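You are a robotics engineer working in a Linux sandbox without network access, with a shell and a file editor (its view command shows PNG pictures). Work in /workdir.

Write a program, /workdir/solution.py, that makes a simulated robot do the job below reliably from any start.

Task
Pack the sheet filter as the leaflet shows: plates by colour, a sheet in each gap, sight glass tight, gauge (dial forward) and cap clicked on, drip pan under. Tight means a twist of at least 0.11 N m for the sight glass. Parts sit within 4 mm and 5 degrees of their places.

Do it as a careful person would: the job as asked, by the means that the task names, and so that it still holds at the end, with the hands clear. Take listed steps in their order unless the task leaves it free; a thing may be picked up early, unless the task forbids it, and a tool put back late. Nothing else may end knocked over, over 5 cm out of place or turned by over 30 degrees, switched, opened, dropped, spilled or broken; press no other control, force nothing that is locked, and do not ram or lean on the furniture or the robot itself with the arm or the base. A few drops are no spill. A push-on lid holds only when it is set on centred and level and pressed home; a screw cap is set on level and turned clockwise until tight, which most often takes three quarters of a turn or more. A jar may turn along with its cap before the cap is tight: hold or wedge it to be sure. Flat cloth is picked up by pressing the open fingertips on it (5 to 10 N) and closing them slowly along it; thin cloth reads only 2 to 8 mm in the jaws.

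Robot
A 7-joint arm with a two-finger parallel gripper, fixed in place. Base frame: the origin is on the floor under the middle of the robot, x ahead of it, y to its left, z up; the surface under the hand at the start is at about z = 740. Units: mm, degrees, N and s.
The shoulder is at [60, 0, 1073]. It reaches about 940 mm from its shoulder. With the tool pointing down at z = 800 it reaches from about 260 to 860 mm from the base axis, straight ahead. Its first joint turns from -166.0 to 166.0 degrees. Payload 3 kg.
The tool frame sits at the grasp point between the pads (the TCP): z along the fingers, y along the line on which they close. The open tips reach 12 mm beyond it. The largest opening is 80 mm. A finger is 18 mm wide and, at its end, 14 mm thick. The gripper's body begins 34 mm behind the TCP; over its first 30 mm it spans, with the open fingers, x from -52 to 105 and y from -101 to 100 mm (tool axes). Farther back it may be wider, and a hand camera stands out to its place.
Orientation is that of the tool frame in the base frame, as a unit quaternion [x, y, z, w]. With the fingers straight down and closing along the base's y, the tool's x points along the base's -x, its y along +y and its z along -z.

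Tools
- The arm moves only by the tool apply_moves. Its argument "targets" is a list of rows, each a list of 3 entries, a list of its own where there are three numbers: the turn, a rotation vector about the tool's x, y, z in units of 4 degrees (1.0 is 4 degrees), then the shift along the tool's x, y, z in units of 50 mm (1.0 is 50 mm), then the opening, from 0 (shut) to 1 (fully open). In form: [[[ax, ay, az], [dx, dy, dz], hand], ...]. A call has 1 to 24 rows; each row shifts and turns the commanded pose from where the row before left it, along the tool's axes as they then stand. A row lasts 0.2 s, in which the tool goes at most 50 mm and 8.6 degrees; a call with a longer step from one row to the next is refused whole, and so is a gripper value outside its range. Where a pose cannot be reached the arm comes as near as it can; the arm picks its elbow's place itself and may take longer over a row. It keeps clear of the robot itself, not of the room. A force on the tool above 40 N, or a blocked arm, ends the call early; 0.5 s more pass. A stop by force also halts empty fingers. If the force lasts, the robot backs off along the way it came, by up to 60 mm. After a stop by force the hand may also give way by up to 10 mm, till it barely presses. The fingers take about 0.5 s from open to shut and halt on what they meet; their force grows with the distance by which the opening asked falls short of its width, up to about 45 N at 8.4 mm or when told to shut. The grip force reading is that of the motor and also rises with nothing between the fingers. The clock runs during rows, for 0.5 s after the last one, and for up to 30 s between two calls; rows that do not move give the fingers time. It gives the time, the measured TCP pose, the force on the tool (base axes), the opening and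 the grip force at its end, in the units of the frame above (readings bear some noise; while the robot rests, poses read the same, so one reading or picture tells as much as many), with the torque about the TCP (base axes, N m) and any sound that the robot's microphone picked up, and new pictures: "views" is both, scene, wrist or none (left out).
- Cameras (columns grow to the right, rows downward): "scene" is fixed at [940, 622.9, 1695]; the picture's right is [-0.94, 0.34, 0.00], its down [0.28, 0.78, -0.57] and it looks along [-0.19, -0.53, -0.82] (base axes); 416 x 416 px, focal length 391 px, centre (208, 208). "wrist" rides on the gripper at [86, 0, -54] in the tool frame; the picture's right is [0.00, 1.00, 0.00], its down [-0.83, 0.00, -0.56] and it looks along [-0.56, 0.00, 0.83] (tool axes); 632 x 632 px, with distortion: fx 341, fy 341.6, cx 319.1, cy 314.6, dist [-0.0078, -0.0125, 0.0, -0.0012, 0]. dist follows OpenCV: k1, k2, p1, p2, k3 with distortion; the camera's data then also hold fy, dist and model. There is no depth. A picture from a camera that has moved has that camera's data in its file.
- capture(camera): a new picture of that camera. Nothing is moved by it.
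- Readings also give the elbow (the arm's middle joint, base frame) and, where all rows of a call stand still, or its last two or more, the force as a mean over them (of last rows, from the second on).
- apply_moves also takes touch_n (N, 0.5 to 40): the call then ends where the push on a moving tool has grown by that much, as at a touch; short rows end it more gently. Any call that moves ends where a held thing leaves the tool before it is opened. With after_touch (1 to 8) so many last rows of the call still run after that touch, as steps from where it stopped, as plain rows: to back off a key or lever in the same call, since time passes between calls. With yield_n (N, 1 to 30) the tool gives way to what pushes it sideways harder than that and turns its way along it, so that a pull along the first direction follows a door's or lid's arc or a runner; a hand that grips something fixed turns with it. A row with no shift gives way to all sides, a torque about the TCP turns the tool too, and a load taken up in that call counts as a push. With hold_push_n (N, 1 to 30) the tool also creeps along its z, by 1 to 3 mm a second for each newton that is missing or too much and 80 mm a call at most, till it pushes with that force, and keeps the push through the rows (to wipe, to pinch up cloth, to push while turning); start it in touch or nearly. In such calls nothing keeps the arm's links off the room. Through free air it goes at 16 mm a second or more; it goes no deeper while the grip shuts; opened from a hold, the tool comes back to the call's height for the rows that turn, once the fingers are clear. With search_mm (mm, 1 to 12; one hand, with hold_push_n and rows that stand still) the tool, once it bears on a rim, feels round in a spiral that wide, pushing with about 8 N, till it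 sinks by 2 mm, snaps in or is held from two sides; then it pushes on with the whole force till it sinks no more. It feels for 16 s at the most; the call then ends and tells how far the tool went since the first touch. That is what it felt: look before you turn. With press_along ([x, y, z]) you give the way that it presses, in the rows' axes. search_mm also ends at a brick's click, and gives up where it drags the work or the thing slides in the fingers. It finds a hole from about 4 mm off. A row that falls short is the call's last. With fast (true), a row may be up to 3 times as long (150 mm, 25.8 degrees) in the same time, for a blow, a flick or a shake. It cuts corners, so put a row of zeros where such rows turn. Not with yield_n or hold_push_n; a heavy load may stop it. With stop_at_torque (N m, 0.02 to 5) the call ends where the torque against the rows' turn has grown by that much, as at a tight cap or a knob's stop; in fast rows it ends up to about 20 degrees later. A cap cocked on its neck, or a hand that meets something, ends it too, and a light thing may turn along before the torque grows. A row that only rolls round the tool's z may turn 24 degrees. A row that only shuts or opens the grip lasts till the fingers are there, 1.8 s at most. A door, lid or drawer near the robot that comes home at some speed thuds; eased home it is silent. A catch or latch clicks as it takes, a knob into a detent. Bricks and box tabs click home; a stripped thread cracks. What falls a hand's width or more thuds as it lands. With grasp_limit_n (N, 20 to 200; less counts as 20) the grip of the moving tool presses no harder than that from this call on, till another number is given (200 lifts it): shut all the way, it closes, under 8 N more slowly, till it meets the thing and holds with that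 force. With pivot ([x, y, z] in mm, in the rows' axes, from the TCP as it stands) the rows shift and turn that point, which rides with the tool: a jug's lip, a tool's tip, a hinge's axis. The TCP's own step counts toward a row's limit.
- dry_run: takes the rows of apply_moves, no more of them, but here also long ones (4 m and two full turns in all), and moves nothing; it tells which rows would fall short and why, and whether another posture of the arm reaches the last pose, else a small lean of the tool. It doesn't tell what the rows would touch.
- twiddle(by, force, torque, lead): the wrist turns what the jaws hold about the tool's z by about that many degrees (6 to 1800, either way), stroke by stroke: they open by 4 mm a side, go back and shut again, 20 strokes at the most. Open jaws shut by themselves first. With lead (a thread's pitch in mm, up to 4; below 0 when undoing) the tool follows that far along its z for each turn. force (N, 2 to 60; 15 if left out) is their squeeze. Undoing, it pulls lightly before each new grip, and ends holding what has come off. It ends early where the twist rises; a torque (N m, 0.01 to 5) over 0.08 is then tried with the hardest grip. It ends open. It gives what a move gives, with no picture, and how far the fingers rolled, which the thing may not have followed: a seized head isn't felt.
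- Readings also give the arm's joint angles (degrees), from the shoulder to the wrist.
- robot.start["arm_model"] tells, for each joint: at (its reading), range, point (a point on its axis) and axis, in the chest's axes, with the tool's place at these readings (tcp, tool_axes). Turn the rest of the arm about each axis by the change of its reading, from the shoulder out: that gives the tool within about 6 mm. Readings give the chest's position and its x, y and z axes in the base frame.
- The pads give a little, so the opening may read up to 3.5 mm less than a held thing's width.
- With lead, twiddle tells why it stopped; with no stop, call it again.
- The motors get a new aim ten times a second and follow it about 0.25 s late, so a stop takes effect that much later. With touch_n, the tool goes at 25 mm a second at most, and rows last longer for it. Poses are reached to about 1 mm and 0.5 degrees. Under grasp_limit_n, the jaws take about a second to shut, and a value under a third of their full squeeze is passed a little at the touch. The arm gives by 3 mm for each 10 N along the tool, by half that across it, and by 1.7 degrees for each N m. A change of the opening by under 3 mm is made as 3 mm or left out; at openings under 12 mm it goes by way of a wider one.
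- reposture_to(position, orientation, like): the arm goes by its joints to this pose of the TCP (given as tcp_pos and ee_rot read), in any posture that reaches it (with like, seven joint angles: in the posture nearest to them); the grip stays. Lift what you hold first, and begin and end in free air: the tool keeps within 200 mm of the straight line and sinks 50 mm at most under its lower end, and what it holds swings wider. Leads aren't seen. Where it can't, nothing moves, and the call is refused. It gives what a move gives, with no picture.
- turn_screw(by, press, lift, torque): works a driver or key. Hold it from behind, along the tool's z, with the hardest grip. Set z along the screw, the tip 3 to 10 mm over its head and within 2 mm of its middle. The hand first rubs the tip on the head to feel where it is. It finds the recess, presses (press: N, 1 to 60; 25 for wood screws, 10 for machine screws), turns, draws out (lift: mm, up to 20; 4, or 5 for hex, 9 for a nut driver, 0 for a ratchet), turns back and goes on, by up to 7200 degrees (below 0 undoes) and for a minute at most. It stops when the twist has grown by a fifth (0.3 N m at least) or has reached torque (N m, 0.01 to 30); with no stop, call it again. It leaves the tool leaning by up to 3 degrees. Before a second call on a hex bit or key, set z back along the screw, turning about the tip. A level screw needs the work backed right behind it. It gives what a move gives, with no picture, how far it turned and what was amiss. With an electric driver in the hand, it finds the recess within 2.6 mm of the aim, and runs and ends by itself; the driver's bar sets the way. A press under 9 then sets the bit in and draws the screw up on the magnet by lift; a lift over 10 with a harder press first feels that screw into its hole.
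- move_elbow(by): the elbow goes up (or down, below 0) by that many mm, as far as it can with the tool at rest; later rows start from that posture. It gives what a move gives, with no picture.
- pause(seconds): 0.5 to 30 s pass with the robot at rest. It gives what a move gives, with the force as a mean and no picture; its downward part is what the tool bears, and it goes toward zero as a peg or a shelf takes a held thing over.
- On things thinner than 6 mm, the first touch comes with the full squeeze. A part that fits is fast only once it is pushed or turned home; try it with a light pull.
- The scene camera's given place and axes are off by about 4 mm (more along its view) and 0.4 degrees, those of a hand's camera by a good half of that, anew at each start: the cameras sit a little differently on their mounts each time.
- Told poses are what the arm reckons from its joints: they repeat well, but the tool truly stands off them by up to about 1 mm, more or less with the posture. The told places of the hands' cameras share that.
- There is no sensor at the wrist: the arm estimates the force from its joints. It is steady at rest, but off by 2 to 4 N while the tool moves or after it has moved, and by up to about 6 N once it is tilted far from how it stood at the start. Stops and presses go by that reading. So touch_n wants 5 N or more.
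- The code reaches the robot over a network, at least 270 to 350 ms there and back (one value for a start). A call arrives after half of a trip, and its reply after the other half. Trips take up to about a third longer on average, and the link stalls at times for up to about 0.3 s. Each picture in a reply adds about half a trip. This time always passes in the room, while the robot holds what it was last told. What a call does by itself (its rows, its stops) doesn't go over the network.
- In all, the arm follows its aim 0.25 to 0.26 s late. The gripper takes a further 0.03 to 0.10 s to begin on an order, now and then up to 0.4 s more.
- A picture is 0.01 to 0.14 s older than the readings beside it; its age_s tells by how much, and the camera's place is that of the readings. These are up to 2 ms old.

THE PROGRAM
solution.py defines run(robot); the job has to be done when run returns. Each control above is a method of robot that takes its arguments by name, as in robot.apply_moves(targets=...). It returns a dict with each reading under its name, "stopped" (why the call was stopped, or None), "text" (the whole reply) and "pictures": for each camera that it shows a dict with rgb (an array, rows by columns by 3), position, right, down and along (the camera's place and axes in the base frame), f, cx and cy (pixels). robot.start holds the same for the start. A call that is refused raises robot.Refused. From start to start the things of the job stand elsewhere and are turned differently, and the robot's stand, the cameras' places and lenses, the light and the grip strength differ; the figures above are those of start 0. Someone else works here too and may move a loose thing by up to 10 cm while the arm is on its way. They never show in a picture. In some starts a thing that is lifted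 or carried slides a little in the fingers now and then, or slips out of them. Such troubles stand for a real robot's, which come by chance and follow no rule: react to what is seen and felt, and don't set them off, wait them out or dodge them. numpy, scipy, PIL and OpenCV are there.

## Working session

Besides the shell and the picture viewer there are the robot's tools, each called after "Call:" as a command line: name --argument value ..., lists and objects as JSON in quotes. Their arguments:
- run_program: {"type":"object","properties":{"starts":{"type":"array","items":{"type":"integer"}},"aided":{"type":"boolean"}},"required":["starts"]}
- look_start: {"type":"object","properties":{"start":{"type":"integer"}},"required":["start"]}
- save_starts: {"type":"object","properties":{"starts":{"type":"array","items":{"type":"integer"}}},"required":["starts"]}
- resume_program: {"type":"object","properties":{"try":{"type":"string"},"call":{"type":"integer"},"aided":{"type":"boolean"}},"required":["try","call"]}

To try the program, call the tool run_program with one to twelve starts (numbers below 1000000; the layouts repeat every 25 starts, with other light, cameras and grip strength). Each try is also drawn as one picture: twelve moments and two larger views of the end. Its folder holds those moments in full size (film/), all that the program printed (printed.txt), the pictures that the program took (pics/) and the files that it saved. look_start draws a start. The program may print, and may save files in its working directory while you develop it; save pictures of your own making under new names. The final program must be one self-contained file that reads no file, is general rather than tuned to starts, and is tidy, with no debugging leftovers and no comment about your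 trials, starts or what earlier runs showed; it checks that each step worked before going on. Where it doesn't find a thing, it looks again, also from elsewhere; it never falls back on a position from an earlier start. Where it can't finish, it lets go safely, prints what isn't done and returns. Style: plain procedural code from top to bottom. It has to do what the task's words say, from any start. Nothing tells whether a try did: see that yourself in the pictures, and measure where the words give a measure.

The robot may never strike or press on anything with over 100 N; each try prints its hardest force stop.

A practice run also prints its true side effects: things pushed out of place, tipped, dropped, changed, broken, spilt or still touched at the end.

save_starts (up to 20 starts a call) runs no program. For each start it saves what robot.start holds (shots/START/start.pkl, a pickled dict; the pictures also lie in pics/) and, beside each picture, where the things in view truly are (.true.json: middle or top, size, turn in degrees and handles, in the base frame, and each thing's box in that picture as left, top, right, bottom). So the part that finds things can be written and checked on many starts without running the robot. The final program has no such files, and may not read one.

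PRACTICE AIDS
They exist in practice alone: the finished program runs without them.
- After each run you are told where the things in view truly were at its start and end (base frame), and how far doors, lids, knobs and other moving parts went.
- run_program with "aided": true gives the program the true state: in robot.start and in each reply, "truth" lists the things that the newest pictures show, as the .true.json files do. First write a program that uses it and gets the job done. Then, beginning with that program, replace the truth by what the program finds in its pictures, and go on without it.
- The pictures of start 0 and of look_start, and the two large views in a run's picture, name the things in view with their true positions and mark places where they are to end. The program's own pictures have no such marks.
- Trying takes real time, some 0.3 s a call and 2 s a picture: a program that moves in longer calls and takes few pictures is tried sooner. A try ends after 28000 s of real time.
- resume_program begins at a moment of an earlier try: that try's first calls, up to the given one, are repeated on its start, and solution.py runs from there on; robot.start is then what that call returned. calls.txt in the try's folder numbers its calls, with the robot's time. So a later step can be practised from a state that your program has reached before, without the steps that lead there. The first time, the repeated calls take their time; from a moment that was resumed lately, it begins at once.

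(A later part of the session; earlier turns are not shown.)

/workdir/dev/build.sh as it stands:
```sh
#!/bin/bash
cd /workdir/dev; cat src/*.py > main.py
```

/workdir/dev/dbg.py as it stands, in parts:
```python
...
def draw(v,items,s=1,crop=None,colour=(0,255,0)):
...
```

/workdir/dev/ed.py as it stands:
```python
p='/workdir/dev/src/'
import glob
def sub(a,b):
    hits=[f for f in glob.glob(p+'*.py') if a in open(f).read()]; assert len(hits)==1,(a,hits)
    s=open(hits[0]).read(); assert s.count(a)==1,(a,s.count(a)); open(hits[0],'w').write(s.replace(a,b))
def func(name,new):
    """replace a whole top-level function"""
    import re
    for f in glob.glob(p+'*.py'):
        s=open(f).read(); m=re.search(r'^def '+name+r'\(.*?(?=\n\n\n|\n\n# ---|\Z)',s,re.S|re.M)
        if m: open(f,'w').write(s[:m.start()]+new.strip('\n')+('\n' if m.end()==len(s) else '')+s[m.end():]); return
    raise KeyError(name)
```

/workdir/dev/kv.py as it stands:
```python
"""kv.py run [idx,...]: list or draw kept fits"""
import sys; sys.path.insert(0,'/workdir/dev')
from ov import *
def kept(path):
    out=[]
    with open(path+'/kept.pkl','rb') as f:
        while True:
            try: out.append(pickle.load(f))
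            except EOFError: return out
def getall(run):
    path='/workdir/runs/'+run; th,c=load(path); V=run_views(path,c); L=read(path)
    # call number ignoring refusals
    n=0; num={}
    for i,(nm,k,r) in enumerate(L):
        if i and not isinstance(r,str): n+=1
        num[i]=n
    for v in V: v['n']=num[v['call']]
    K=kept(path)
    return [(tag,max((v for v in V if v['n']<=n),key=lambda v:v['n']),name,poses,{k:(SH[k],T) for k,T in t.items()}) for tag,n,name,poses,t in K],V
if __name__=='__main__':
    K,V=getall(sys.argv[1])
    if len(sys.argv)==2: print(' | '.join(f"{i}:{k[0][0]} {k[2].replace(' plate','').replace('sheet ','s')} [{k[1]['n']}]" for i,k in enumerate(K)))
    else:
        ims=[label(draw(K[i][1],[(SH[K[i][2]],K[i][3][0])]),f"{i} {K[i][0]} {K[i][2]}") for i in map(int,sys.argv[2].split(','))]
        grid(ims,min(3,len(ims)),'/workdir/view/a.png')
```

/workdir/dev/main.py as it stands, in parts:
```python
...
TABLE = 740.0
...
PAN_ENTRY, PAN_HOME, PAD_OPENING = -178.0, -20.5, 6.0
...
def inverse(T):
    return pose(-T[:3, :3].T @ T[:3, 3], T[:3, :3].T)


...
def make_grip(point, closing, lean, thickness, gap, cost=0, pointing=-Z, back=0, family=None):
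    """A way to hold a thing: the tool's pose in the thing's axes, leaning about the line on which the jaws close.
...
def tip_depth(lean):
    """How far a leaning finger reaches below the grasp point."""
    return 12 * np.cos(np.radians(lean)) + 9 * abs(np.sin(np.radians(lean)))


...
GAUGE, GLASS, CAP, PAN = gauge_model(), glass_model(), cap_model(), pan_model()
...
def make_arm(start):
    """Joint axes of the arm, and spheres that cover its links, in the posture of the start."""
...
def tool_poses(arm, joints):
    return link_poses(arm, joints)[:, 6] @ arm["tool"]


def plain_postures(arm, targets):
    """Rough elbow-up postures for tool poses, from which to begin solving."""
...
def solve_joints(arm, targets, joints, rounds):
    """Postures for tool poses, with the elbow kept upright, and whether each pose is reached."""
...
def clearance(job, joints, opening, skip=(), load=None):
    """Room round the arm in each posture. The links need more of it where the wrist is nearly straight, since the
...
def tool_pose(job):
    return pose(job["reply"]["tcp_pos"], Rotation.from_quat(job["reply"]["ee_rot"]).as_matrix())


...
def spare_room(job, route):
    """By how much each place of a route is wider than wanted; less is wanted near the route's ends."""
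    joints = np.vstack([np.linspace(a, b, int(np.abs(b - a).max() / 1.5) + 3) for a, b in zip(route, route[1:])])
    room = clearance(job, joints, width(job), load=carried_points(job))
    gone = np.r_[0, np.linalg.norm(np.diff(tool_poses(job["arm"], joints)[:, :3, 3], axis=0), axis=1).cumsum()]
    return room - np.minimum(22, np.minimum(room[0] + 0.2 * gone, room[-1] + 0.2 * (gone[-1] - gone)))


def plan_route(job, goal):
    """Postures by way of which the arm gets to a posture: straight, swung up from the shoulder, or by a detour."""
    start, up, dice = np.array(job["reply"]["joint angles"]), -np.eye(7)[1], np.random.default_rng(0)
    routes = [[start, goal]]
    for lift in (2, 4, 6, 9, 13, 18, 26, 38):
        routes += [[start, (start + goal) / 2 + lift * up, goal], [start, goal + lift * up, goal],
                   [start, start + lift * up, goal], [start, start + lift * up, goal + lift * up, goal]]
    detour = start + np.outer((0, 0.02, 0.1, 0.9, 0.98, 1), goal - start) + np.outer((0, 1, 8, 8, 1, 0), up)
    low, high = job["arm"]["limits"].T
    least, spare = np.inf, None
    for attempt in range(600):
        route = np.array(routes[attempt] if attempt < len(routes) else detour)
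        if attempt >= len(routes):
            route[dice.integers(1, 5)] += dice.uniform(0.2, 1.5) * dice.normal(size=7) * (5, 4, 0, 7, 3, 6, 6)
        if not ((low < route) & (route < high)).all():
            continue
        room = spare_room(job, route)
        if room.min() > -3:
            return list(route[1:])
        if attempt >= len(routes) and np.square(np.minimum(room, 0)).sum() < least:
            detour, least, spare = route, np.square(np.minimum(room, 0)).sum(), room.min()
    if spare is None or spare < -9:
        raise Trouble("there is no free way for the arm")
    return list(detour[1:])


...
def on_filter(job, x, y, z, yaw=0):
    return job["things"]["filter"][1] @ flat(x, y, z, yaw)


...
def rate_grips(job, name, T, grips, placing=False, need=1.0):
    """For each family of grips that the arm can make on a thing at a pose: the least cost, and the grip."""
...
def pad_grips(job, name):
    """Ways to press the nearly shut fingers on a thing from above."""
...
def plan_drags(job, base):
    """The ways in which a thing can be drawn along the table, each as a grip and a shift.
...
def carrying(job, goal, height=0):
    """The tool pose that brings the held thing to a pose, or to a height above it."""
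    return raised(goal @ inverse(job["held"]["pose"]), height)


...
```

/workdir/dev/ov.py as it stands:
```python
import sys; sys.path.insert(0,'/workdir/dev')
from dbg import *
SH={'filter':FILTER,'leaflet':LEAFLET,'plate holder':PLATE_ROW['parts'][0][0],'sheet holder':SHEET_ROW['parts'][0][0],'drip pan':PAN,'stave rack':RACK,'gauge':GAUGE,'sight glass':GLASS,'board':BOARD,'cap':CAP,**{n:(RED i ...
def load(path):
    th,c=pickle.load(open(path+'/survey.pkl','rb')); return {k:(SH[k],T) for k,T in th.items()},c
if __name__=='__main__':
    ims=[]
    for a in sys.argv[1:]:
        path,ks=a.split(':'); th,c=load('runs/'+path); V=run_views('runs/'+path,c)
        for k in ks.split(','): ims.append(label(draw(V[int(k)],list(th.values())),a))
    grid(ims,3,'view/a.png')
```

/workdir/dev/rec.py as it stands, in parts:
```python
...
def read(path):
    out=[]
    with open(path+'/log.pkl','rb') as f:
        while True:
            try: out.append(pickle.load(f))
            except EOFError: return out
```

```bash
cd /workdir; cat > /tmp/e.py <<'E'
import sys; sys.path.insert(0,'/workdir/dev')
from ed import *
sub('''def plan_route(job, goal):''','''def tightened(job, route):
    """A detour, pulled as straight as the room allows."""
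    for share in (1, 0.5, 0.5, 0.5, 0.25, 0.25, 0.25):
        for k in range(1, len(route) - 1):
            trial = route.copy()
            trial[k] += share * ((route[k - 1] + route[k + 1]) / 2 - route[k])
            if spare_room(job, trial).min() > -3:
                route = trial
    return route


def plan_route(job, goal):''')
sub('''            return list(route[1:])
''','''            return list((route if attempt < len(routes) else tightened(job, route))[1:])
''')
E
python3 /tmp/e.py; sh dev/build.sh; cat > /tmp/f11.py <<'E'
import sys; sys.path.insert(0,'/workdir/dev')
import time
from main import *
import ov,kv,pickle,main
from rec import read
np.set_printoptions(suppress=True,precision=0,linewidth=200)
main.log=lambda job,*t:print(*t)
path='/workdir/runs/051_start1097'
K=kv.kept(path); L=[x[2] for x in read(path) if not isinstance(x[2],str)]; start=L[0]
k=[k for k in K if k[1]<=216][-1]; th=dict(k[4]); th[k[2]]=k[3][0]
job=dict(arm=make_arm(start),things={k:(ov.SH[k],T) for k,T in th.items()},homes={},floor=TABLE,held=None,hindered=[],left=['drip pan'],reply=L[216])
tool=tool_pose(job); T=job['things'].pop('drip pan')[1]
job['held']=dict(shape=PAN,pose=inverse(tool)@T); job['reply']=L[217]
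goal=carrying(job,on_filter(job,0,PAN_ENTRY,0),45)
j,ok=solve_joints(job['arm'],goal[None],plain_postures(job['arm'],goal[None]),30)
for f in (lambda job,r:r, tightened):
    main.tightened=f; t=time.time(); r=plan_route(job,j[0]); print(time.time()-t); print(tool_poses(job['arm'],np.array([L[217]['joint angles']]+r))[:,:3,3])
k=K[-1]; th=dict(k[4]); th[k[2]]=k[3][0]
job=dict(arm=make_arm(start),things={k:(ov.SH[k],T) for k,T in th.items()},homes={},floor=TABLE,held=None,hindered=[],left=['drip pan'],reply=L[216])
T=th['drip pan']; G=pad_grips(job,'drip pan'); tools=T@np.array([g['pose'] for g in G])
j,ok=solve_joints(job['arm'],tools,plain_postures(job['arm'],tools),30); print(len(G),ok.sum(),len(plan_drags(job,'drip pan')))
r=clearance(job,j[ok],6,('drip pan',)); print(r.round(1),[ (G[i]['lean'],G[i]['pose'][:3,3].round().tolist()) for i in np.flatnonzero(ok)[:10]])
G=[make_grip((x, y, 4.5 + tip_depth(lean)), way, lean, 3, 19) for x in (-50.4,50.4) for y in (72,78) for way in (X,-X) for lean in (-55,-50,-45,-38,38,45,50,55)]
print([(c.round(),g['lean'],g['pose'][:3,3].round().tolist()) for c,g in rate_grips(job,'drip pan',T,G).values()])
E
python3 /tmp/f11.py
```

```text
0.6458690166473389
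[[ 766. -314.  802.]
 [ 876. -224.  902.]
 [ 836. -293.  999.]
 [ 644. -670. 1099.]
 [ 791. -468.  900.]
 [ 686. -496.  803.]]
0.8679351806640625
[[ 766. -314.  802.]
 [ 796. -359.  862.]
 [ 796. -408.  895.]
 [ 773. -449.  887.]
 [ 734. -477.  850.]
 [ 686. -496.  803.]]
12096 157 0
[-73. -59. -76. -59. -77. -55. -59. -78. -75. -56. -53. -60. -54. -79. -80. -57. -53. -61. -52. -80. -83. -58. -54. -63. -52. -82. -83. -15. -59. -58. -59. -54. -65. -54. -82. -83. -16. -59. -57.
 -60. -53. -68. -52. -82. -83. -16. -59. -57. -60. -52. -71. -50. -82. -88. -17. -59. -58. -61. -52. -73. -49. -82. -49. -88. -17. -51. -57. -58. -61. -51. -78. -48. -81. -48. -84.  -7. -17. -52.
 -56. -58. -62. -53. -83. -51. -77. -46. -80.  -8. -17. -71. -75. -53. -77. -55. -79. -72. -54. -57. -52. -81. -77. -55. -60. -54. -84. -46. -82. -56. -53. -62. -55. -88. -48. -82. -57. -52. -64.
 -53. -88. -49. -82. -24. -57. -58. -52. -66. -52. -84. -49. -85. -27. -62. -57. -58. -51. -67. -52. -82. -49. -89. -30. -75. -61. -79. -73. -59. -82. -77. -58. -84. -79. -54. -58. -55. -84. -50.
 -79.] [(45, [-25.0, 20.0, 18.0]), (45, [-25.0, 24.0, 18.0]), (45, [-25.0, 24.0, 18.0]), (45, [-25.0, 28.0, 18.0]), (45, [-25.0, 28.0, 18.0]), (45, [-25.0, 32.0, 18.0]), (45, [-25.0, 32.0, 18.0]), (45, [-25.0, 32.0, 18.0]), (45, [-25.0, 32.0, 18.0]), (45, [-25.0, 36.0, 18.0])]
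[]
```

```bash
cd /workdir; for r in runs/051*; do echo $r $(grep -c TROUBLE $r/log.txt) $(grep TROUBLE $r/log.txt | cut -c9-70 | sort | uniq -c | tr '\n' ';' | cut -c1-300); done
```

```text
runs/051_start1086 1 1 the drip pan is not where it was;
runs/051_start1087 0
runs/051_start1088 0
runs/051_start1090 0
runs/051_start1091 0
runs/051_start1092 1 1 the arm was stopped on its way (the held thing left the tool; ;
runs/051_start1093 0
runs/051_start1094 0
runs/051_start1097 21 1 again: there is no way to hold the drip pan; 1 the arm was stopped on its way (the held thing left the tool; ; 19 there is no way to hold the drip pan;
runs/051_start1099 0
```

Call:
run_program --starts '[1122,1147,1111,1100,1114,1103,1104,1105,1106,1107]'

```text
start 1122: the program ran to its end; ended at 1644 s after 733 calls; force stops 0; side effects: none; picture: runs/052_start1122/film.png
truly, at the start (base frame, mm): inlet plate middle [256.0, -551.0, 813.0], turned 43.0 degrees; outlet plate middle [329.0, -483.0, 813.0], turned 43.0 degrees; inlet plate middle [293.0, -517.0, 813.0], turned 43.0 degrees; outlet plate middle [365.0, -449.0, 813.0], turned 43.0 degrees; filter sheet middle [312.0, -700.0, 810.0], turned 35.0 degrees; filter sheet middle [343.0, -678.0, 810.0], turned 35.0 degrees; filter sheet middle [374.0, -656.0, 810.0], turned 35.0 degrees; filter sheet middle [405.0, -634.0, 810.0], turned 35.0 degrees; filter sheet middle [436.0, -612.0, 810.0], turned 35.0 degrees; drip pan middle [743.0, -368.0, 755.0], turned 35.0 degrees; pressure gauge middle [874.0, -196.0, 790.0], turned 44.0 degrees; sight glass middle [816.0, -157.0, 764.0], turned 30.0 degrees; vent cap middle [771.0, -91.0, 757.0], turned 44.0 degrees; leaflet middle [545.0, -104.0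, 873.0], turned 44.0 degrees; plate holder middle [311.0, -500.0, 753.0], turned 43.0 degrees
truly, at the end (base frame, mm): inlet plate middle [521.0, -454.0, 843.0], turned 45.0 degrees; outlet plate middle [538.0, -437.0, 843.0], turned 45.0 degrees; inlet plate middle [558.0, -418.0, 843.0], turned 45.0 degrees; outlet plate middle [575.0, -400.0, 843.0], turned 45.0 degrees; filter sheet middle [335.0, -621.0, 773.0], turned -55.0 degrees; filter sheet middle [567.0, -409.0, 840.0], turned 45.0 degrees; filter sheet middle [548.0, -428.0, 840.0], turned 45.0 degrees; filter sheet middle [530.0, -445.0, 840.0], turned 45.0 degrees; filter sheet middle [511.0, -464.0, 840.0], turned 45.0 degrees; drip pan middle [743.0, -368.0, 755.0], turned 35.0 degrees; pressure gauge middle [874.0, -196.0, 790.0], turned 44.0 degrees; sight glass middle [816.0, -157.0, 764.0], turned 30.0 degrees; vent cap middle [771.0, -91.0, 757.0], turned 44.0 degrees; leaflet middle [545.0, -104.0, 873.0], turned 44.0 degrees
Stopped: the sheet 5 is not where it was. Not done: sheet 5, gauge, sight glass, cap, drip pan.
1790 s 288 MB

start 1147: the program ran to its end; ended at 1385 s after 643 calls; force stops 5, the hardest at 40 N; side effects: none; picture: runs/052_start1147/film.png
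truly, at the start (base frame, mm): inlet plate middle [256.0, -552.0, 813.0], turned 43.0 degrees; outlet plate middle [329.0, -483.0, 813.0], turned 43.0 degrees; inlet plate middle [292.0, -517.0, 813.0], turned 43.0 degrees; outlet plate middle [365.0, -449.0, 813.0], turned 43.0 degrees; filter sheet middle [312.0, -700.0, 810.0], turned 35.0 degrees; filter sheet middle [343.0, -678.0, 810.0], turned 35.0 degrees; filter sheet middle [374.0, -656.0, 810.0], turned 35.0 degrees; filter sheet middle [405.0, -634.0, 810.0], turned 35.0 degrees; filter sheet middle [436.0, -612.0, 810.0], turned 35.0 degrees; drip pan middle [743.0, -368.0, 755.0], turned 35.0 degrees; pressure gauge middle [874.0, -196.0, 790.0], turned 44.0 degrees; sight glass middle [816.0, -157.0, 764.0], turned 30.0 degrees; vent cap middle [771.0, -91.0, 757.0], turned 44.0 degrees; plate holder middle [311.0, -500.0, 753.0], turned 43.0 degrees
truly, at the end (base frame, mm): inlet plate middle [520.0, -454.0, 843.0], turned 45.0 degrees; outlet plate middle [538.0, -436.0, 843.0], turned 45.0 degrees; inlet plate middle [557.0, -417.0, 843.0], turned 45.0 degrees; outlet plate middle [576.0, -399.0, 843.0], turned 45.0 degrees; filter sheet middle [586.0, -391.0, 840.0], turned 45.0 degrees; filter sheet middle [566.0, -408.0, 840.0], turned 45.0 degrees; filter sheet middle [548.0, -427.0, 840.0], turned 45.0 degrees; filter sheet middle [530.0, -445.0, 840.0], turned 45.0 degrees; filter sheet middle [512.0, -464.0, 840.0], turned 45.0 degrees; drip pan middle [563.0, -442.0, 755.0], turned 45.0 degrees; pressure gauge middle [466.0, -507.0, 895.0], turned 45.0 degrees; sight glass middle [629.0, -347.0, 891.0], turned -158.0 degrees; vent cap middle [629.0, -347.0, 928.0], turned 26.0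 degrees; plate holder middle [311.0, -500.0, 753.0], turned 43.0 degrees
The filter is packed.
1465 s 270 MB

start 1111: the program ran to its end; ended at 1406 s after 634 calls; force stops 0; side effects: none; picture: runs/052_start1111/film.png
truly, at the start (base frame, mm): inlet plate middle [342.0, -487.0, 813.0], turned 74.0 degrees; outlet plate middle [370.0, -391.0, 813.0], turned 74.0 degrees; inlet plate middle [356.0, -439.0, 813.0], turned 74.0 degrees; outlet plate middle [384.0, -343.0, 813.0], turned 74.0 degrees; filter sheet middle [523.0, -641.0, 810.0], turned 61.0 degrees; filter sheet middle [541.0, -608.0, 810.0], turned 61.0 degrees; filter sheet middle [560.0, -575.0, 810.0], turned 61.0 degrees; filter sheet middle [578.0, -542.0, 810.0], turned 61.0 degrees; filter sheet middle [597.0, -508.0, 810.0], turned 61.0 degrees; drip pan middle [866.0, -295.0, 755.0], turned 40.0 degrees; pressure gauge middle [899.0, -193.0, 756.0], turned 15.0 degrees; sight glass middle [900.0, -103.0, 787.0], turned 26.0 degrees; vent cap middle [860.0, -58.0, 757.0], turned -53.0 degrees; leaflet middle [590.0, -93.0, 873.0], turned 46.0 degrees
truly, at the end (base frame, mm): inlet plate middle [591.0, -384.0, 843.0], turned 45.0 degrees; outlet plate middle [608.0, -365.0, 843.0], turned 45.0 degrees; inlet plate middle [628.0, -347.0, 843.0], turned 45.0 degrees; outlet plate middle [646.0, -329.0, 843.0], turned 45.0 degrees; filter sheet middle [581.0, -393.0, 840.0], turned 45.0 degrees; filter sheet middle [599.0, -375.0, 840.0], turned 45.0 degrees; filter sheet middle [619.0, -357.0, 840.0], turned 45.0 degrees; filter sheet middle [636.0, -338.0, 840.0], turned 45.0 degrees; filter sheet middle [655.0, -320.0, 840.0], turned 45.0 degrees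; drip pan middle [633.0, -370.0, 755.0], turned 44.0 degrees; pressure gauge middle [537.0, -436.0, 895.0], turned 45.0 degrees; sight glass middle [699.0, -276.0, 891.0], turned 120.0 degrees; vent cap middle [699.0, -276.0, 928.0], turned 119.0 degrees; leaflet middle [590.0, -93.0, 873.0], turned 46.0 degrees
The filter is packed.
1547 s 270 MB

start 1100: the program ran to its end; ended at 1176 s after 533 calls; force stops 0; side effects: none; picture: runs/052_start1100/film.png
truly, at the start (base frame, mm): inlet plate middle [532.0, -252.0, 813.0], turned 98.0 degrees; outlet plate middle [518.0, -153.0, 813.0], turned 98.0 degrees; inlet plate middle [525.0, -203.0, 813.0], turned 98.0 degrees; outlet plate middle [510.0, -104.0, 813.0], turned 98.0 degrees; filter sheet middle [809.0, -257.0, 810.0], turned 77.0 degrees; filter sheet middle [818.0, -220.0, 810.0], turned 77.0 degrees; filter sheet middle [826.0, -183.0, 810.0], turned 77.0 degrees; filter sheet middle [834.0, -146.0, 810.0], turned 77.0 degrees; filter sheet middle [842.0, -109.0, 810.0], turned 77.0 degrees; drip pan middle [791.0, 313.0, 755.0], turned 76.0 degrees; pressure gauge middle [838.0, 453.0, 790.0], turned 76.0 degrees; sight glass middle [775.0, 454.0, 763.0], turned 151.0 degrees; vent cap middle [695.0, 489.0, 757.0], turned 76.0 degrees; plate holder middle [521.0, -178.0, 753.0], turned 98.0 degrees; leaflet middle [450.0, 321.0, 873.0], turned 92.0 degrees
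truly, at the end (base frame, mm): inlet plate middle [689.0, 47.0, 843.0], turned 90.0 degrees; outlet plate middle [689.0, 72.0, 843.0], turned 90.0 degrees; inlet plate middle [689.0, 99.0, 843.0], turned 90.0 degrees; outlet plate middle [690.0, 123.0, 843.0], turned 90.0 degrees; filter sheet middle [689.0, 137.0, 840.0], turned 90.0 degrees; filter sheet middle [691.0, 111.0, 840.0], turned 90.0 degrees; filter sheet middle [689.0, 85.0, 840.0], turned 90.0 degrees; filter sheet middle [690.0, 59.0, 840.0], turned 90.0 degrees; filter sheet middle [689.0, 33.0, 840.0], turned 90.0 degrees; drip pan middle [709.0, 86.0, 755.0], turned 90.0 degrees; pressure gauge middle [688.0, -29.0, 895.0], turned 90.0 degrees; sight glass middle [690.0, 199.0, 891.0], turned -124.0 degrees; vent cap middle [690.0, 199.0, 928.0], turned -104.0 degrees
The filter is packed.
1366 s 272 MB

start 1114: the program ran to its end; ended at 1017 s after 432 calls; force stops 0; side effects: none; picture: runs/052_start1114/film.png
truly, at the start (base frame, mm): inlet plate middle [223.0, -420.0, 813.0], turned 30.0 degrees; outlet plate middle [309.0, -370.0, 813.0], turned 30.0 degrees; inlet plate middle [266.0, -395.0, 813.0], turned 30.0 degrees; outlet plate middle [353.0, -345.0, 813.0], turned 30.0 degrees; filter sheet middle [430.0, -619.0, 810.0], turned 46.0 degrees; filter sheet middle [456.0, -592.0, 810.0], turned 46.0 degrees; filter sheet middle [483.0, -564.0, 810.0], turned 46.0 degrees; filter sheet middle [509.0, -537.0, 810.0], turned 46.0 degrees; filter sheet middle [535.0, -509.0, 810.0], turned 46.0 degrees; drip pan middle [756.0, -258.0, 755.0], turned 10.0 degrees; pressure gauge middle [946.0, -122.0, 759.0], turned -128.0 degrees; sight glass middle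 [890.0, -96.0, 787.0], turned 44.0 degrees; vent cap middle [845.0, -32.0, 757.0], turned 74.0 degrees; plate holder middle [288.0, -383.0, 753.0], turned 30.0 degrees; sheet holder middle [483.0, -564.0, 757.0], turned 46.0 degrees
truly, at the end (base frame, mm): inlet plate middle [521.0, -313.0, 843.0], turned 45.0 degrees; outlet plate middle [538.0, -295.0, 843.0], turned 45.0 degrees; inlet plate middle [557.0, -276.0, 843.0], turned 45.0 degrees; outlet plate middle [576.0, -258.0, 843.0], turned 45.0 degrees; filter sheet middle [511.0, -322.0, 840.0], turned 45.0 degrees; filter sheet middle [530.0, -305.0, 840.0], turned 45.0 degrees; filter sheet middle [548.0, -287.0, 840.0], turned 45.0 degrees; filter sheet middle [566.0, -268.0, 840.0], turned 45.0 degrees; filter sheet middle [585.0, -251.0, 840.0], turned 45.0 degrees; drip pan middle [562.0, -299.0, 755.0], turned 45.0 degrees; pressure gauge middle [466.0, -365.0, 895.0], turned 45.0 degrees; sight glass middle [629.0, -206.0, 891.0], turned 4.0 degrees; vent cap middle [629.0, -206.0, 928.0], turned 30.0 degrees; plate holder middle [288.0, -383.0, 753.0], turned 30.0 degrees
The filter is packed.
1333 s 276 MB

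start 1103: the program ran to its end; ended at 914 s after 382 calls; force stops 0; side effects: none; picture: runs/052_start1103/film.png
truly, at the start (base frame, mm): inlet plate middle [402.0, -203.0, 813.0], turned 72.0 degrees; outlet plate middle [433.0, -108.0, 813.0], turned 72.0 degrees; inlet plate middle [417.0, -156.0, 813.0], turned 72.0 degrees; outlet plate middle [448.0, -61.0, 813.0], turned 72.0 degrees; filter sheet middle [594.0, -229.0, 810.0], turned 55.0 degrees; filter sheet middle [616.0, -198.0, 810.0], turned 55.0 degrees; filter sheet middle [638.0, -167.0, 810.0], turned 55.0 degrees; filter sheet middle [660.0, -136.0, 810.0], turned 55.0 degrees; filter sheet middle [682.0, -105.0, 810.0], turned 55.0 degrees; drip pan middle [550.0, 316.0, 755.0], turned 110.0 degrees; pressure gauge middle [607.0, 497.0, 790.0], turned 101.0 degrees; sight glass middle [524.0, 492.0, 764.0], turned -58.0 degrees; vent cap middle [463.0, 470.0, 757.0], turned 101.0 degrees; leaflet middle [310.0, 383.0, 873.0], turned 91.0 degrees
truly, at the end (base frame, mm): inlet plate middle [539.0, 97.0, 843.0], turned 90.0 degrees; outlet plate middle [540.0, 122.0, 843.0], turned 90.0 degrees; inlet plate middle [540.0, 149.0, 843.0], turned 90.0 degrees; outlet plate middle [540.0, 174.0, 843.0], turned 90.0 degrees; filter sheet middle [540.0, 187.0, 840.0], turned 90.0 degrees; filter sheet middle [540.0, 161.0, 840.0], turned 90.0 degrees; filter sheet middle [540.0, 135.0, 840.0], turned 90.0 degrees; filter sheet middle [540.0, 109.0, 840.0], turned 90.0 degrees; filter sheet middle [541.0, 83.0, 840.0], turned 90.0 degrees; drip pan middle [558.0, 134.0, 755.0], turned 90.0 degrees; pressure gauge middle [538.0, 21.0, 895.0], turned 90.0 degrees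; sight glass middle [540.0, 249.0, 891.0], turned 177.0 degrees; vent cap middle [540.0, 249.0, 928.0], turned -54.0 degrees; leaflet middle [310.0, 383.0, 873.0], turned 91.0 degrees
The filter is packed.
1266 s 277 MB

start 1104: the program ran to its end; ended at 817 s after 343 calls; force stops 0; side effects: none; picture: runs/052_start1104/film.png
truly, at the start (base frame, mm): inlet plate middle [460.0, -162.0, 813.0], turned 107.0 degrees; outlet plate middle [431.0, -66.0, 813.0], turned 107.0 degrees; inlet plate middle [446.0, -114.0, 813.0], turned 107.0 degrees; outlet plate middle [417.0, -19.0, 813.0], turned 107.0 degrees; filter sheet middle [771.0, -142.0, 810.0], turned 96.0 degrees; filter sheet middle [767.0, -104.0, 810.0], turned 96.0 degrees; filter sheet middle [763.0, -66.0, 810.0], turned 96.0 degrees; filter sheet middle [759.0, -28.0, 810.0], turned 96.0 degrees; filter sheet middle [754.0, 9.0, 810.0], turned 96.0 degrees; drip pan middle [618.0, 364.0, 755.0], turned 65.0 degrees; pressure gauge middle [647.0, 499.0, 790.0], turned 86.0 degrees; sight glass middle [570.0, 505.0, 787.0], turned 86.0 degrees; vent cap middle [491.0, 527.0, 757.0], turned 29.0 degrees; leaflet middle [353.0, 332.0, 873.0], turned 89.0 degrees
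truly, at the end (base frame, mm): inlet plate middle [589.0, 97.0, 843.0], turned 90.0 degrees; outlet plate middle [589.0, 121.0, 843.0], turned 90.0 degrees; inlet plate middle [590.0, 149.0, 843.0], turned 90.0 degrees; outlet plate middle [589.0, 174.0, 843.0], turned 90.0 degrees; filter sheet middle [589.0, 187.0, 840.0], turned 90.0 degrees; filter sheet middle [590.0, 161.0, 840.0], turned 90.0 degrees; filter sheet middle [589.0, 135.0, 840.0], turned 90.0 degrees; filter sheet middle [589.0, 109.0, 840.0], turned 90.0 degrees; filter sheet middle [590.0, 83.0, 840.0], turned 90.0 degrees; drip pan middle [609.0, 135.0, 755.0], turned 90.0 degrees; pressure gauge middle [588.0, 21.0, 895.0], turned 90.0 degrees; sight glass middle [590.0, 249.0, 891.0], turned 127.0 degrees; vent cap middle [590.0, 249.0, 928.0], turned -21.0 degrees; leaflet middle [353.0, 332.0, 873.0], turned 89.0 degrees
The filter is packed.
1120 s 271 MB

start 1105: the program ran to its end; ended at 827 s after 350 calls; force stops 0; side effects: none; picture: runs/052_start1105/film.png
truly, at the start (base frame, mm): inlet plate middle [216.0, -402.0, 813.0], turned 36.0 degrees; outlet plate middle [296.0, -343.0, 813.0], turned 36.0 degrees; inlet plate middle [256.0, -372.0, 813.0], turned 36.0 degrees; outlet plate middle [337.0, -313.0, 813.0], turned 36.0 degrees; filter sheet middle [479.0, -596.0, 810.0], turned 55.0 degrees; filter sheet middle [501.0, -564.0, 810.0], turned 55.0 degrees; filter sheet middle [523.0, -533.0, 810.0], turned 55.0 degrees; filter sheet middle [544.0, -502.0, 810.0], turned 55.0 degrees; filter sheet middle [566.0, -471.0, 810.0], turned 55.0 degrees; drip pan middle [754.0, -224.0, 755.0], turned 18.0 degrees; pressure gauge middle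 [885.0, -96.0, 790.0], turned 40.0 degrees; sight glass middle [836.0, -37.0, 787.0], turned 40.0 degrees; vent cap middle [790.0, 16.0, 757.0], turned 40.0 degrees; leaflet middle [489.0, -34.0, 873.0], turned 50.0 degrees
truly, at the end (base frame, mm): inlet plate middle [520.0, -315.0, 843.0], turned 45.0 degrees; outlet plate middle [538.0, -297.0, 843.0], turned 45.0 degrees; inlet plate middle [557.0, -277.0, 843.0], turned 45.0 degrees; outlet plate middle [575.0, -259.0, 843.0], turned 45.0 degrees; filter sheet middle [584.0, -250.0, 840.0], turned 45.0 degrees; filter sheet middle [567.0, -268.0, 840.0], turned 45.0 degrees; filter sheet middle [546.0, -286.0, 840.0], turned 45.0 degrees; filter sheet middle [528.0, -307.0, 841.0], turned 45.0 degrees; filter sheet middle [509.0, -323.0, 840.0], turned 45.0 degrees; drip pan middle [561.0, -300.0, 755.0], turned 45.0 degrees; pressure gauge middle [466.0, -366.0, 895.0], turned 45.0 degrees; sight glass middle [629.0, -206.0, 891.0], turned -9.0 degrees; vent cap middle [629.0, -206.0, 928.0], turned 70.0 degrees; leaflet middle [489.0, -34.0, 873.0], turned 50.0 degrees
The filter is packed.
1093 s 270 MB

start 1106: the program ran to its end; ended at 796 s after 343 calls; force stops 0; side effects: none; picture: runs/052_start1106/film.png
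truly, at the start (base frame, mm): inlet plate middle [386.0, -264.0, 813.0], turned 97.0 degrees; outlet plate middle [373.0, -165.0, 813.0], turned 97.0 degrees; inlet plate middle [379.0, -215.0, 813.0], turned 97.0 degrees; outlet plate middle [367.0, -115.0, 813.0], turned 97.0 degrees; filter sheet middle [629.0, -160.0, 810.0], turned 63.0 degrees; filter sheet middle [646.0, -126.0, 810.0], turned 63.0 degrees; filter sheet middle [664.0, -92.0, 810.0], turned 63.0 degrees; filter sheet middle [681.0, -59.0, 810.0], turned 63.0 degrees; filter sheet middle [699.0, -25.0, 810.0], turned 63.0 degrees; drip pan middle [567.0, 294.0, 755.0], turned 118.0 degrees; pressure gauge middle [651.0, 458.0, 790.0], turned 98.0 degrees; sight glass middle [575.0, 447.0, 787.0], turned 98.0 degrees; vent cap middle [505.0, 437.0, 757.0], turned 98.0 degrees; sheet holder middle [664.0, -92.0, 757.0], turned 63.0 degrees; plate holder middle [376.0, -190.0, 753.0], turned 97.0 degrees; leaflet middle [323.0, 274.0, 873.0], turned 84.0 degrees
truly, at the end (base frame, mm): inlet plate middle [540.0, 47.0, 843.0], turned 90.0 degrees; outlet plate middle [539.0, 72.0, 843.0], turned 90.0 degrees; inlet plate middle [540.0, 99.0, 843.0], turned 90.0 degrees; outlet plate middle [540.0, 124.0, 843.0], turned 90.0 degrees; filter sheet middle [541.0, 137.0, 840.0], turned 90.0 degrees; filter sheet middle [540.0, 112.0, 840.0], turned 90.0 degrees; filter sheet middle [541.0, 85.0, 840.0], turned 90.0 degrees; filter sheet middle [540.0, 60.0, 840.0], turned 90.0 degrees; filter sheet middle [541.0, 33.0, 840.0], turned 90.0 degrees; drip pan middle [558.0, 84.0, 755.0], turned 91.0 degrees; pressure gauge middle [538.0, -29.0, 895.0], turned 90.0 degrees; sight glass middle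 [540.0, 199.0, 891.0], turned 135.0 degrees; vent cap middle [540.0, 199.0, 928.0], turned 40.0 degrees; sheet holder middle [664.0, -93.0, 757.0], turned 63.0 degrees
The filter is packed.
1136 s 275 MB

start 1107: the program ran to its end; ended at 978 s after 428 calls; force stops 0; side effects: none; picture: runs/052_start1107/film.png
truly, at the start (base frame, mm): inlet plate middle [296.0, -417.0, 813.0], turned 65.0 degrees; outlet plate middle [338.0, -326.0, 813.0], turned 65.0 degrees; inlet plate middle [317.0, -371.0, 813.0], turned 65.0 degrees; outlet plate middle [359.0, -280.0, 813.0], turned 65.0 degrees; filter sheet middle [474.0, -573.0, 810.0], turned 61.0 degrees; filter sheet middle [493.0, -540.0, 810.0], turned 61.0 degrees; filter sheet middle [511.0, -507.0, 810.0], turned 61.0 degrees; filter sheet middle [530.0, -473.0, 810.0], turned 61.0 degrees; filter sheet middle [548.0, -440.0, 810.0], turned 61.0 degrees; drip pan middle [795.0, -160.0, 755.0], turned 54.0 degrees; pressure gauge middle [950.0, -144.0, 790.0], turned 32.0 degrees; sight glass middle [904.0, -98.0, 763.0], turned -148.0 degrees; vent cap middle [872.0, -19.0, 757.0], turned 32.0 degrees; leaflet middle [532.0, 17.0, 873.0], turned 51.0 degrees; plate holder middle [327.0, -348.0, 753.0], turned 65.0 degrees
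truly, at the end (base frame, mm): inlet plate middle [556.0, -278.0, 843.0], turned 45.0 degrees; outlet plate middle [574.0, -260.0, 843.0], turned 45.0 degrees; inlet plate middle [593.0, -241.0, 843.0], turned 45.0 degrees; outlet plate middle [611.0, -223.0, 843.0], turned 45.0 degrees; filter sheet middle [547.0, -288.0, 840.0], turned 45.0 degrees; filter sheet middle [565.0, -270.0, 840.0], turned 45.0 degrees; filter sheet middle [584.0, -251.0, 840.0], turned 45.0 degrees; filter sheet middle [601.0, -232.0, 840.0], turned 45.0 degrees; filter sheet middle [620.0, -215.0, 840.0], turned 45.0 degrees; drip pan middle [596.0, -265.0, 755.0], turned 45.0 degrees; pressure gauge middle [501.0, -330.0, 895.0], turned 45.0 degrees; sight glass middle [664.0, -170.0, 891.0], turned 149.0 degrees; vent cap middle [664.0, -170.0, 928.0], turned 165.0 degrees; leaflet middle [532.0, 17.0, 873.0], turned 51.0 degrees
The filter is packed.
1248 s 276 MB
```

```bash
cd /workdir; f=runs/052_start1147/log.txt; grep -n "stopped\|TROUBLE\|^room\|thud" $f | grep -v "touch" | sed 's/mean force[^]]*]//' | cut -c1-220 | head -30; echo; f=runs/052_start1122/log.txt; n=$(grep -n "took sheet 5" $f | head -1 | cut -d: -f1); tail -n +$((n-1)) $f | grep -v "capture wrist" | cut -c1-195 | sed 's/mean force.*//; s/ q \[[^]]*\]//' | head -45
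```

```text
292:TROUBLE the drip pan is not where it was
319:TROUBLE the arm ran into something (stopped in row 2: the force on the tool passed its limit at 40 N (the readings are from after the stop); the commanded pose is now the measured one)
334:  [244] 480.0 apply n1  [741.3, -356.0, 798.4] F [0.5, 1.0, -0.2] w 22.4 0.1 q [-27, 61, -1, 63, 0, 56, -155] stops so far: 2, the hardest at 40 N stopped in row 1: the force on the tool passed its limit at 40 N (the
335:TROUBLE the arm ran into something (stopped in row 1: the force on the tool passed its limit at 40 N (the readings are from after the stop); the commanded pose is now the measured one)
350:  [255] 504.8 apply n1  [741.0, -355.7, 794.1] F [1.8, 1.0, -0.2] w 22.0 0.0 q [-27, 62, -1, 62, 0, 56, -155] stops so far: 3, the hardest at 40 N stopped in row 1: the force on the tool passed its limit at 40 N (the
351:TROUBLE the arm ran into something (stopped in row 1: the force on the tool passed its limit at 40 N (the readings are from after the stop); the commanded pose is now the measured one)
366:  [266] 529.6 apply n1  [741.6, -356.3, 800.8] F [0.7, 1.1, 0.4] w 21.7 0.0 q [-27, 61, -1, 63, 0, 56, -155] stops so far: 4, the hardest at 40 N stopped in row 1: the force on the tool passed its limit at 40 N (the 
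367:TROUBLE the arm ran into something (stopped in row 1: the force on the tool passed its limit at 40 N (the readings are from after the stop); the commanded pose is now the measured one)
382:  [277] 554.6 apply n1  [740.7, -356.0, 801.3] F [0.9, 1.4, -0.7] w 22.4 0.0 q [-27, 61, 0, 63, -1, 56, -155] stops so far: 5, the hardest at 40 N stopped in row 1: the force on the tool passed its limit at 40 N (the
383:TROUBLE the arm ran into something (stopped in row 1: the force on the tool passed its limit at 40 N (the readings are from after the stop); the commanded pose is now the measured one)
402:TROUBLE something is in the fingers' way to the drip pan
632:  [467] 983.1 twidd n0 {'by': 720, 'force': 20, 'torque': 0.25, 'lead': 1.6} [629.0, -347.0, 917.7] F [0.8, -0.2, 1.2] w 49.3 0.2 q [-11, 32, -23, 99, 15, 52, 63]  stops so far: 5, the hardest at 40 N fingers rolled:
633:  [468] 995.2 twidd n0 {'by': 720, 'force': 20, 'torque': 0.25, 'lead': 1.6} [629.1, -346.8, 917.7] F [0.4, 0.3, 1.1] w 48.6 0.1 q [-10, 33, -24, 99, 16, 52, 67]  stops so far: 5, the hardest at 40 N fingers rolled: 
690:room: drag ['drip pan'] [-1. 21.  0.] lean 0
724:room: drag ['drip pan'] [ 1. 21.  0.] lean 0
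747:room: drag ['drip pan'] [-1. 21.  0.] lean 0
781:room: drag ['drip pan'] [-0. 32.  0.] lean 15
796:room: drag ['drip pan'] [-0. 26.  0.] lean 4
811:room: drag ['drip pan'] [ 0. 17.  0.] lean 0

  [190] 373.1 apply n2  [294.5, -676.9, 854.2] F [2.1, -1.4, 2.3] w 3.6 27.9 
took sheet 5 lean 10 drop 16 o24
  [191] 375.1 apply n8  [294.0, -676.3, 965.6] F [1.7, -0.4, 1.1] w 0.0 19.1 stopped in row 7: the held thing left the tool; the commanded pose is now the measured
TROUBLE the sheet 5 slipped out of the fingers
  [192] 376.1 apply n1  [294.1, -676.3, 965.4] F [1.4, -0.4, 1.5] w 0.0 19.7 
  [193] 377.6 apply n2  [294.1, -676.3, 965.3] F [1.4, -0.4, 1.4] w 12.9 0.1 
  [194] 379.2 apply n4  [289.5, -669.1, 1014.8] F [1.4, 0.0, 1.9] w 12.9 0.1
  [195] 380.8 apply n2  [289.6, -669.2, 1014.9] F [1.3, -0.2, 2.2] w 79.6 0.0 
  [196] 383.5 repos n0  [318.8, -679.0, 1097.1] F [0.4, 0.5, 1.8] w 79.6 0.1
  [198] 387.3 repos n0  [290.4, -689.2, 1096.6] F [1.3, -0.9, 1.8] w 79.6 0.1
confirm2 sheet 5 moved [3.2 2.1] colour 0.43 0.07 [-361.8  -27.6  121.7] yaw -9.5 tilt 1.9
  [200] 390.1 repos n0  [296.6, -660.4, 1167.8] F [0.3, -0.9, 2.6] w 79.6 0.0
sheet 5 0.40 [-340.     4.3    8.5] yaw 10.5 tilt 9.8
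  [202] 397.9 repos n0  [315.5, -634.6, 983.3] F [1.7, -0.3, 1.8] w 79.6 0.0
  [204] 401.8 repos n0  [285.8, -645.5, 983.4] F [1.9, -0.7, 2.1] w 79.6 0.0
confirm2 sheet 5 moved [3.4 3. ] colour 0.89 0.17 [-342.4    1.9    8.5] yaw 8.7 tilt 12.2
off 376.9 14.5
plan sheet 5: direct 44 best 44 of 1 here 108 there 144
  [206] 404.4 apply n2  [286.0, -645.5, 983.4] F [1.9, -0.7, 2.0] w 24.1 0.0 
  [207] 406.3 repos n0  [282.8, -619.9, 898.6] F [2.2, -2.8, 3.0] w 24.1 0.2
confirm1 sheet 5 moved [6.5 4.5] colour 0.59 0.26 [-339.    -2.1    8.5] yaw 15.0 tilt 9.8
TROUBLE the sheet 5 is not where it was
  [209] 409.1 apply n4 {'touch_n': 15} [282.5, -619.5, 931.3] F [0.6, -0.8, -0.2] w 24.1 0.1
  [210] 410.7 apply n2  [282.6, -619.8, 930.5] F [0.7, -1.7, 0.1] w 79.8 0.0 
  [211] 413.8 repos n0  [315.1, -634.6, 982.8] F [0.6, -0.4, 1.3] w 79.8 0.0
  [213] 417.7 repos n0  [286.0, -645.6, 983.1] F [0.4, -0.7, 1.7] w 79.8 0.0
confirm2 sheet 5 moved [4.1 4.3] colour 0.84 0.17 [-343.3    1.8    8.1] yaw 7.8 tilt 12.4
  [215] 420.6 repos n0  [291.5, -616.3, 1054.2] F [-1.3, -0.4, -0.2] w 79.8 0.0
sheet 5 0.36 [-294.8   68.4   18.8] yaw -84.2 tilt 37.7
  [217] 428.1 repos n0  [326.3, -588.6, 981.7] F [1.1, -0.6, 2.7] w 79.8 0.1
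  [219] 431.9 repos n0  [296.9, -601.1, 981.8] F [1.4, 0.4, 2.3] w 79.8 0.0
confirm2 sheet 5 moved [4.6 5.2] colour 0.88 0.37 [-294.5   68.1   14.3] yaw -87.6 tilt 34.9
off 341.2 90.5
plan sheet 5: direct 163 best 163 of 1 here 46 there 144
  [221] 434.5 apply n2  [297.1, -601.0, 981.8] F [1.3, 0.5, 2.3] w 24.1 0.0 
  [222] 437.1 repos n0  [391.3, -608.1, 879.0] F [0.4, -2.0, 0.3] w 24.1 0.1
confirm1 sheet 5 moved [3.5 4. ] colour 0.00 0.34 [-292.5   71.1   18.8] yaw -88.2 tilt 37.7
TROUBLE the sheet 5 is not where it was
  [224] 439.9 apply n4 {'touch_n': 15} [409.8, -590.2, 897.3] F [1.2, -0.9, -0.5] w 24.1 0.1
  [225] 441.5 apply n2  [409.5, -590.2, 897.0] F [1.1, -0.9, -0.8] w 80.0 0.2 
  [226] 446.2 repos n0  [325.9, -588.8, 981.7] F [2.3, 0.2, 1.1] w 80.0 0.0
  [228] 450.1 repos n0  [297.7, -601.2, 982.2] F [0.4, 0.3, 0.9] w 80.0 0.0
confirm2 sheet 5 moved [4.8 5.5] colour 0.88 0.38 [-294.7   67.8   14. ] yaw -87.6 tilt 34.7
  [230] 453.1 repos n0  [321.9, -619.5, 1056.4] F [1.0, -0.9, 2.1] w 80.0 0.0
sheet 5 0.35 [-290.2  -14.2    6. ] yaw 94.0 tilt 9.0
```

```bash
cd /workdir; f=runs/052_start1147/log.txt; sed -n 278,335p $f | grep -v "capture wrist" | cut -c1-135 | sed 's/mean force.*//; s/ q \[[^]]*\]//'; sed -n 384,420p $f | grep -v "^  \[" | cut -c1-135; python3 dev/kv.py 052_start1147 | tr '|' '\n' | grep pan | head -12 | tr '\n' '|'; ls runs/052_start1122/pics | sed -n '55,62p'; grep -c . runs/052_start1122/calls.txt;  python3 dev/kv.py 052_start1122 | tr '|' '\n' | grep s5 | head -8 | tr '\n' '|'
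```

```text
confirm2 sheet 5 moved [1.8 0.7] colour 0.08 0.95 [53.7 -2.2 40.1] yaw 0.4 tilt 0.5
off 1.2 0.7
  [206] 398.6 apply n2  [562.6, -393.9, 1015.8] F [0.6, 1.2, -0.6] w 80.1 0.0 
  [207] 401.9 repos n0  [729.1, -322.2, 981.6] F [1.1, 1.2, 0.5] w 80.1 0.0
  [209] 405.7 repos n0  [698.6, -380.4, 981.1] F [1.2, 1.2, -0.3] w 80.1 0.1
confirm2 drip pan moved [0.4 0.1] colour 0.86 0.80 [180.2 -97.2   0. ] yaw -9.6 tilt 0.0
plan drip pan: direct 75 best 75 of 1 here 115 there 8
  [211] 409.2 apply n2  [698.7, -380.4, 981.1] F [1.3, 0.9, -0.4] w 21.3 0.0 
  [212] 412.6 repos n0  [764.9, -310.8, 806.4] F [0.2, 0.7, 1.9] w 21.3 0.1
confirm1 drip pan moved [1.5 1.5] colour 0.53 0.04 [181.1 -98.3   0. ] yaw -8.2 tilt 0.0
TROUBLE the drip pan is not where it was
  [214] 415.2 apply n4 {'touch_n': 15} [764.8, -310.6, 839.3] F [1.3, 0.0, 0.5] w 21.3 0.0
  [215] 416.8 apply n2  [764.9, -310.7, 839.3] F [1.0, -0.3, 0.6] w 80.1 0.0 
  [216] 422.5 repos n0  [729.9, -323.0, 981.4] F [0.2, 0.2, 0.0] w 80.1 0.1
  [218] 426.4 repos n0  [698.4, -380.4, 980.6] F [0.5, -0.3, 0.4] w 80.1 0.0
confirm2 drip pan moved [61.7  2.4] colour 0.09 0.11 [ 172.5 -158.4    0. ] yaw -7.2 tilt 0.0
  [220] 430.1 repos n0  [706.8, -347.6, 1000.1] F [0.5, -0.6, -0.8] w 80.1 0.0
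drip pan 0.63 [ 226.7 -165.2    0. ] yaw -7.1 tilt 0.0
  [222] 437.0 repos n0  [794.7, -295.0, 966.2] F [1.2, 1.3, 1.4] w 80.1 0.1
  [224] 441.2 repos n0  [736.8, -411.6, 966.8] F [1.7, -0.6, 1.2] w 80.1 0.0
confirm2 drip pan moved [0.2 0.1] colour 0.82 0.83 [ 226.5 -165.3    0. ] yaw -7.2 tilt 0.0
off 226.9 7.2
plan drip pan: direct inf best 190 of 49 here 40 there 8
  [226] 445.6 apply n2  [736.8, -411.6, 967.1] F [1.3, -0.8, 1.6] w 22.4 0.1 
  [227] 449.0 repos n0  [755.3, -364.7, 860.5] F [-1.5, -0.2, -0.3] w 22.4 0.0
  [228] 450.1 repos n0  [741.3, -355.6, 806.5] F [3.4, 1.4, 0.1] w 22.4 0.1
confirm1 drip pan moved [1.2 0.1] colour 0.08 0.99 [ 225.3 -165.6    0. ] yaw -7.3 tilt 0.0
  [230] 451.6 apply n1  [741.2, -355.5, 787.7] F [7.5, 4.1, 1.5] w 22.4 0.0
  [231] 452.9 apply n4 {'touch_n': 8} [741.0, -355.6, 786.2] F [2.2, 3.5, 1.9] w 22.4 0.0 stopped in r
  [232] 453.9 apply n1  [741.3, -354.7, 787.2] F [11.6, 8.7, 1.4] w 22.4 0.2
  [233] 455.2 apply n4 {'touch_n': 8} [741.5, -356.3, 783.7] F [0.1, -0.3, 0.8] w 22.4 0.1 stops so f
TROUBLE the arm ran into something (stopped in row 2: the force on the tool passed its limit at 40 N (the readings are from after the s
  [234] 457.3 apply n4 {'touch_n': 15} [760.1, -337.7, 802.9] F [-0.3, -1.1, -0.6] w 22.4 0.1 stops so
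  [235] 458.9 apply n2  [759.8, -337.9, 802.7] F [-0.3, -1.2, -0.9] w 80.1 0.0 
  [236] 464.9 repos n0  [794.7, -295.7, 965.8] F [0.8, 0.2, 1.0] w 80.1 0.0 stops so far: 1, the hardes
  [238] 469.0 repos n0  [735.7, -413.2, 966.7] F [1.7, -0.9, -0.2] w 80.1 0.1 stops so far: 1, the harde
confirm2 drip pan moved [1.2 0.1] colour 0.83 0.83 [ 226.5 -165.3    0. ] yaw -7.1 tilt 0.0
off 226.8 7.1
plan drip pan: direct inf best 191 of 49 here 40 there 8
  [240] 473.8 apply n2  [735.8, -413.0, 966.8] F [1.5, -0.9, -0.2] w 22.4 0.1 
  [241] 477.2 repos n0  [754.4, -364.3, 860.0] F [1.3, -0.2, 0.7] w 22.4 0.1 stops so far: 1, the hard
  [242] 478.3 repos n0  [741.0, -355.8, 806.9] F [3.0, 1.8, 1.9] w 22.4 0.1 stops so far: 1, the hardes
confirm1 drip pan moved [0.8 0.1] colour 0.08 0.75 [ 225.7 -165.5    0. ] yaw -7.3 tilt 0.0
  [244] 480.0 apply n1  [741.3, -356.0, 798.4] F [0.5, 1.0, -0.2] w 22.4 0.1 stops so far: 2, the hard
TROUBLE the arm ran into something (stopped in row 1: the force on the tool passed its limit at 40 N (the readings are from after the s
confirm2 drip pan moved [0.6 0.1] colour 0.83 0.84 [ 226.4 -165.2    0. ] yaw -7.1 tilt 0.0
off 226.7 7.1
plan drip pan: direct inf best 192 of 49 here 39 there 8
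confirm1 drip pan moved [0.7 0.1] colour 0.08 0.74 [ 225.7 -165.5    0. ] yaw -7.2 tilt 0.0
TROUBLE something is in the fingers' way to the drip pan
confirm2 drip pan moved [0.8 0.1] colour 0.81 0.83 [ 226.5 -165.2    0. ] yaw -7.2 tilt 0.0
off 226.8 7.2
plan drip pan: direct inf best 194 of 49 here 40 there 8
confirm1 drip pan moved [0.2 0.1] colour 0.26 0.89 [ 226.6 -165.4    0. ] yaw -7.3 tilt 0.0
took drip pan lean 4 drop 0 o22
 27:c drip pan [210] | 28:c drip pan [213] | 29:c drip pan [219] | 30:c drip pan [225] | 31:c drip pan [229] | 32:c drip pan [239] | 33:c drip pan [243] | 34:c drip pan [250] | 35:c drip pan [254] | 36:c drip pan [261] | 37:c drip pan [265] | 38:c drip pan [272] |104_wrist.json
104_wrist.png
113_wrist.json
113_wrist.png
121_wrist.json
121_wrist.png
125_wrist.json
125_wrist.png
733
 24:c s5 [187] | 25:c s5 [199] | 26:c s5 [205] | 27:c s5 [208] | 28:c s5 [214] | 29:c s5 [220] | 30:c s5 [223] | 31:c s5 [229] |
```

```bash
cd /workdir; cat > /tmp/g2.py <<'E'
import sys; sys.path.insert(0,'/workdir/dev')
from kv import *
from PIL import Image
ims=[]
for run,idx in (('052_start1147',(30,31)),('052_start1122',(26,29))):
  K,V=getall(run)
  for i in idx:
    tag,v,name,poses,th=K[i]; ims.append(np.asarray(draw(v,[(SH[name],poses[0])]))[...,::-1])
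Image.fromarray(np.vstack([np.hstack(ims[:2]),np.hstack(ims[2:])])).save('/workdir/view/a.png')
E
python3 /tmp/g2.py; f=runs/052_start1147/log.txt; sed -n 300,318p $f | grep -o "^  \[2[23].\]\|q \[[^]]*\]" | paste - - | tail -9
```

```text
  [224]	q [-34, 48, 2, 63, 9, 62, -55]
  [225]	  [226]
q [-34, 48, 2, 63, 9, 62, -55]	  [227]
q [-27, 56, 0, 64, 0, 56, -156]	  [228]
q [-27, 60, 0, 64, 0, 56, -155]	  [229]
  [230]	q [-27, 63, 0, 62, 0, 56, -155]
  [231]	q [-27, 63, 0, 62, -1, 56, -155]
  [232]	q [-27, 62, 0, 62, 0, 56, -155]
  [233]	q [-27, 63, -1, 61, -1, 56, -154]
```

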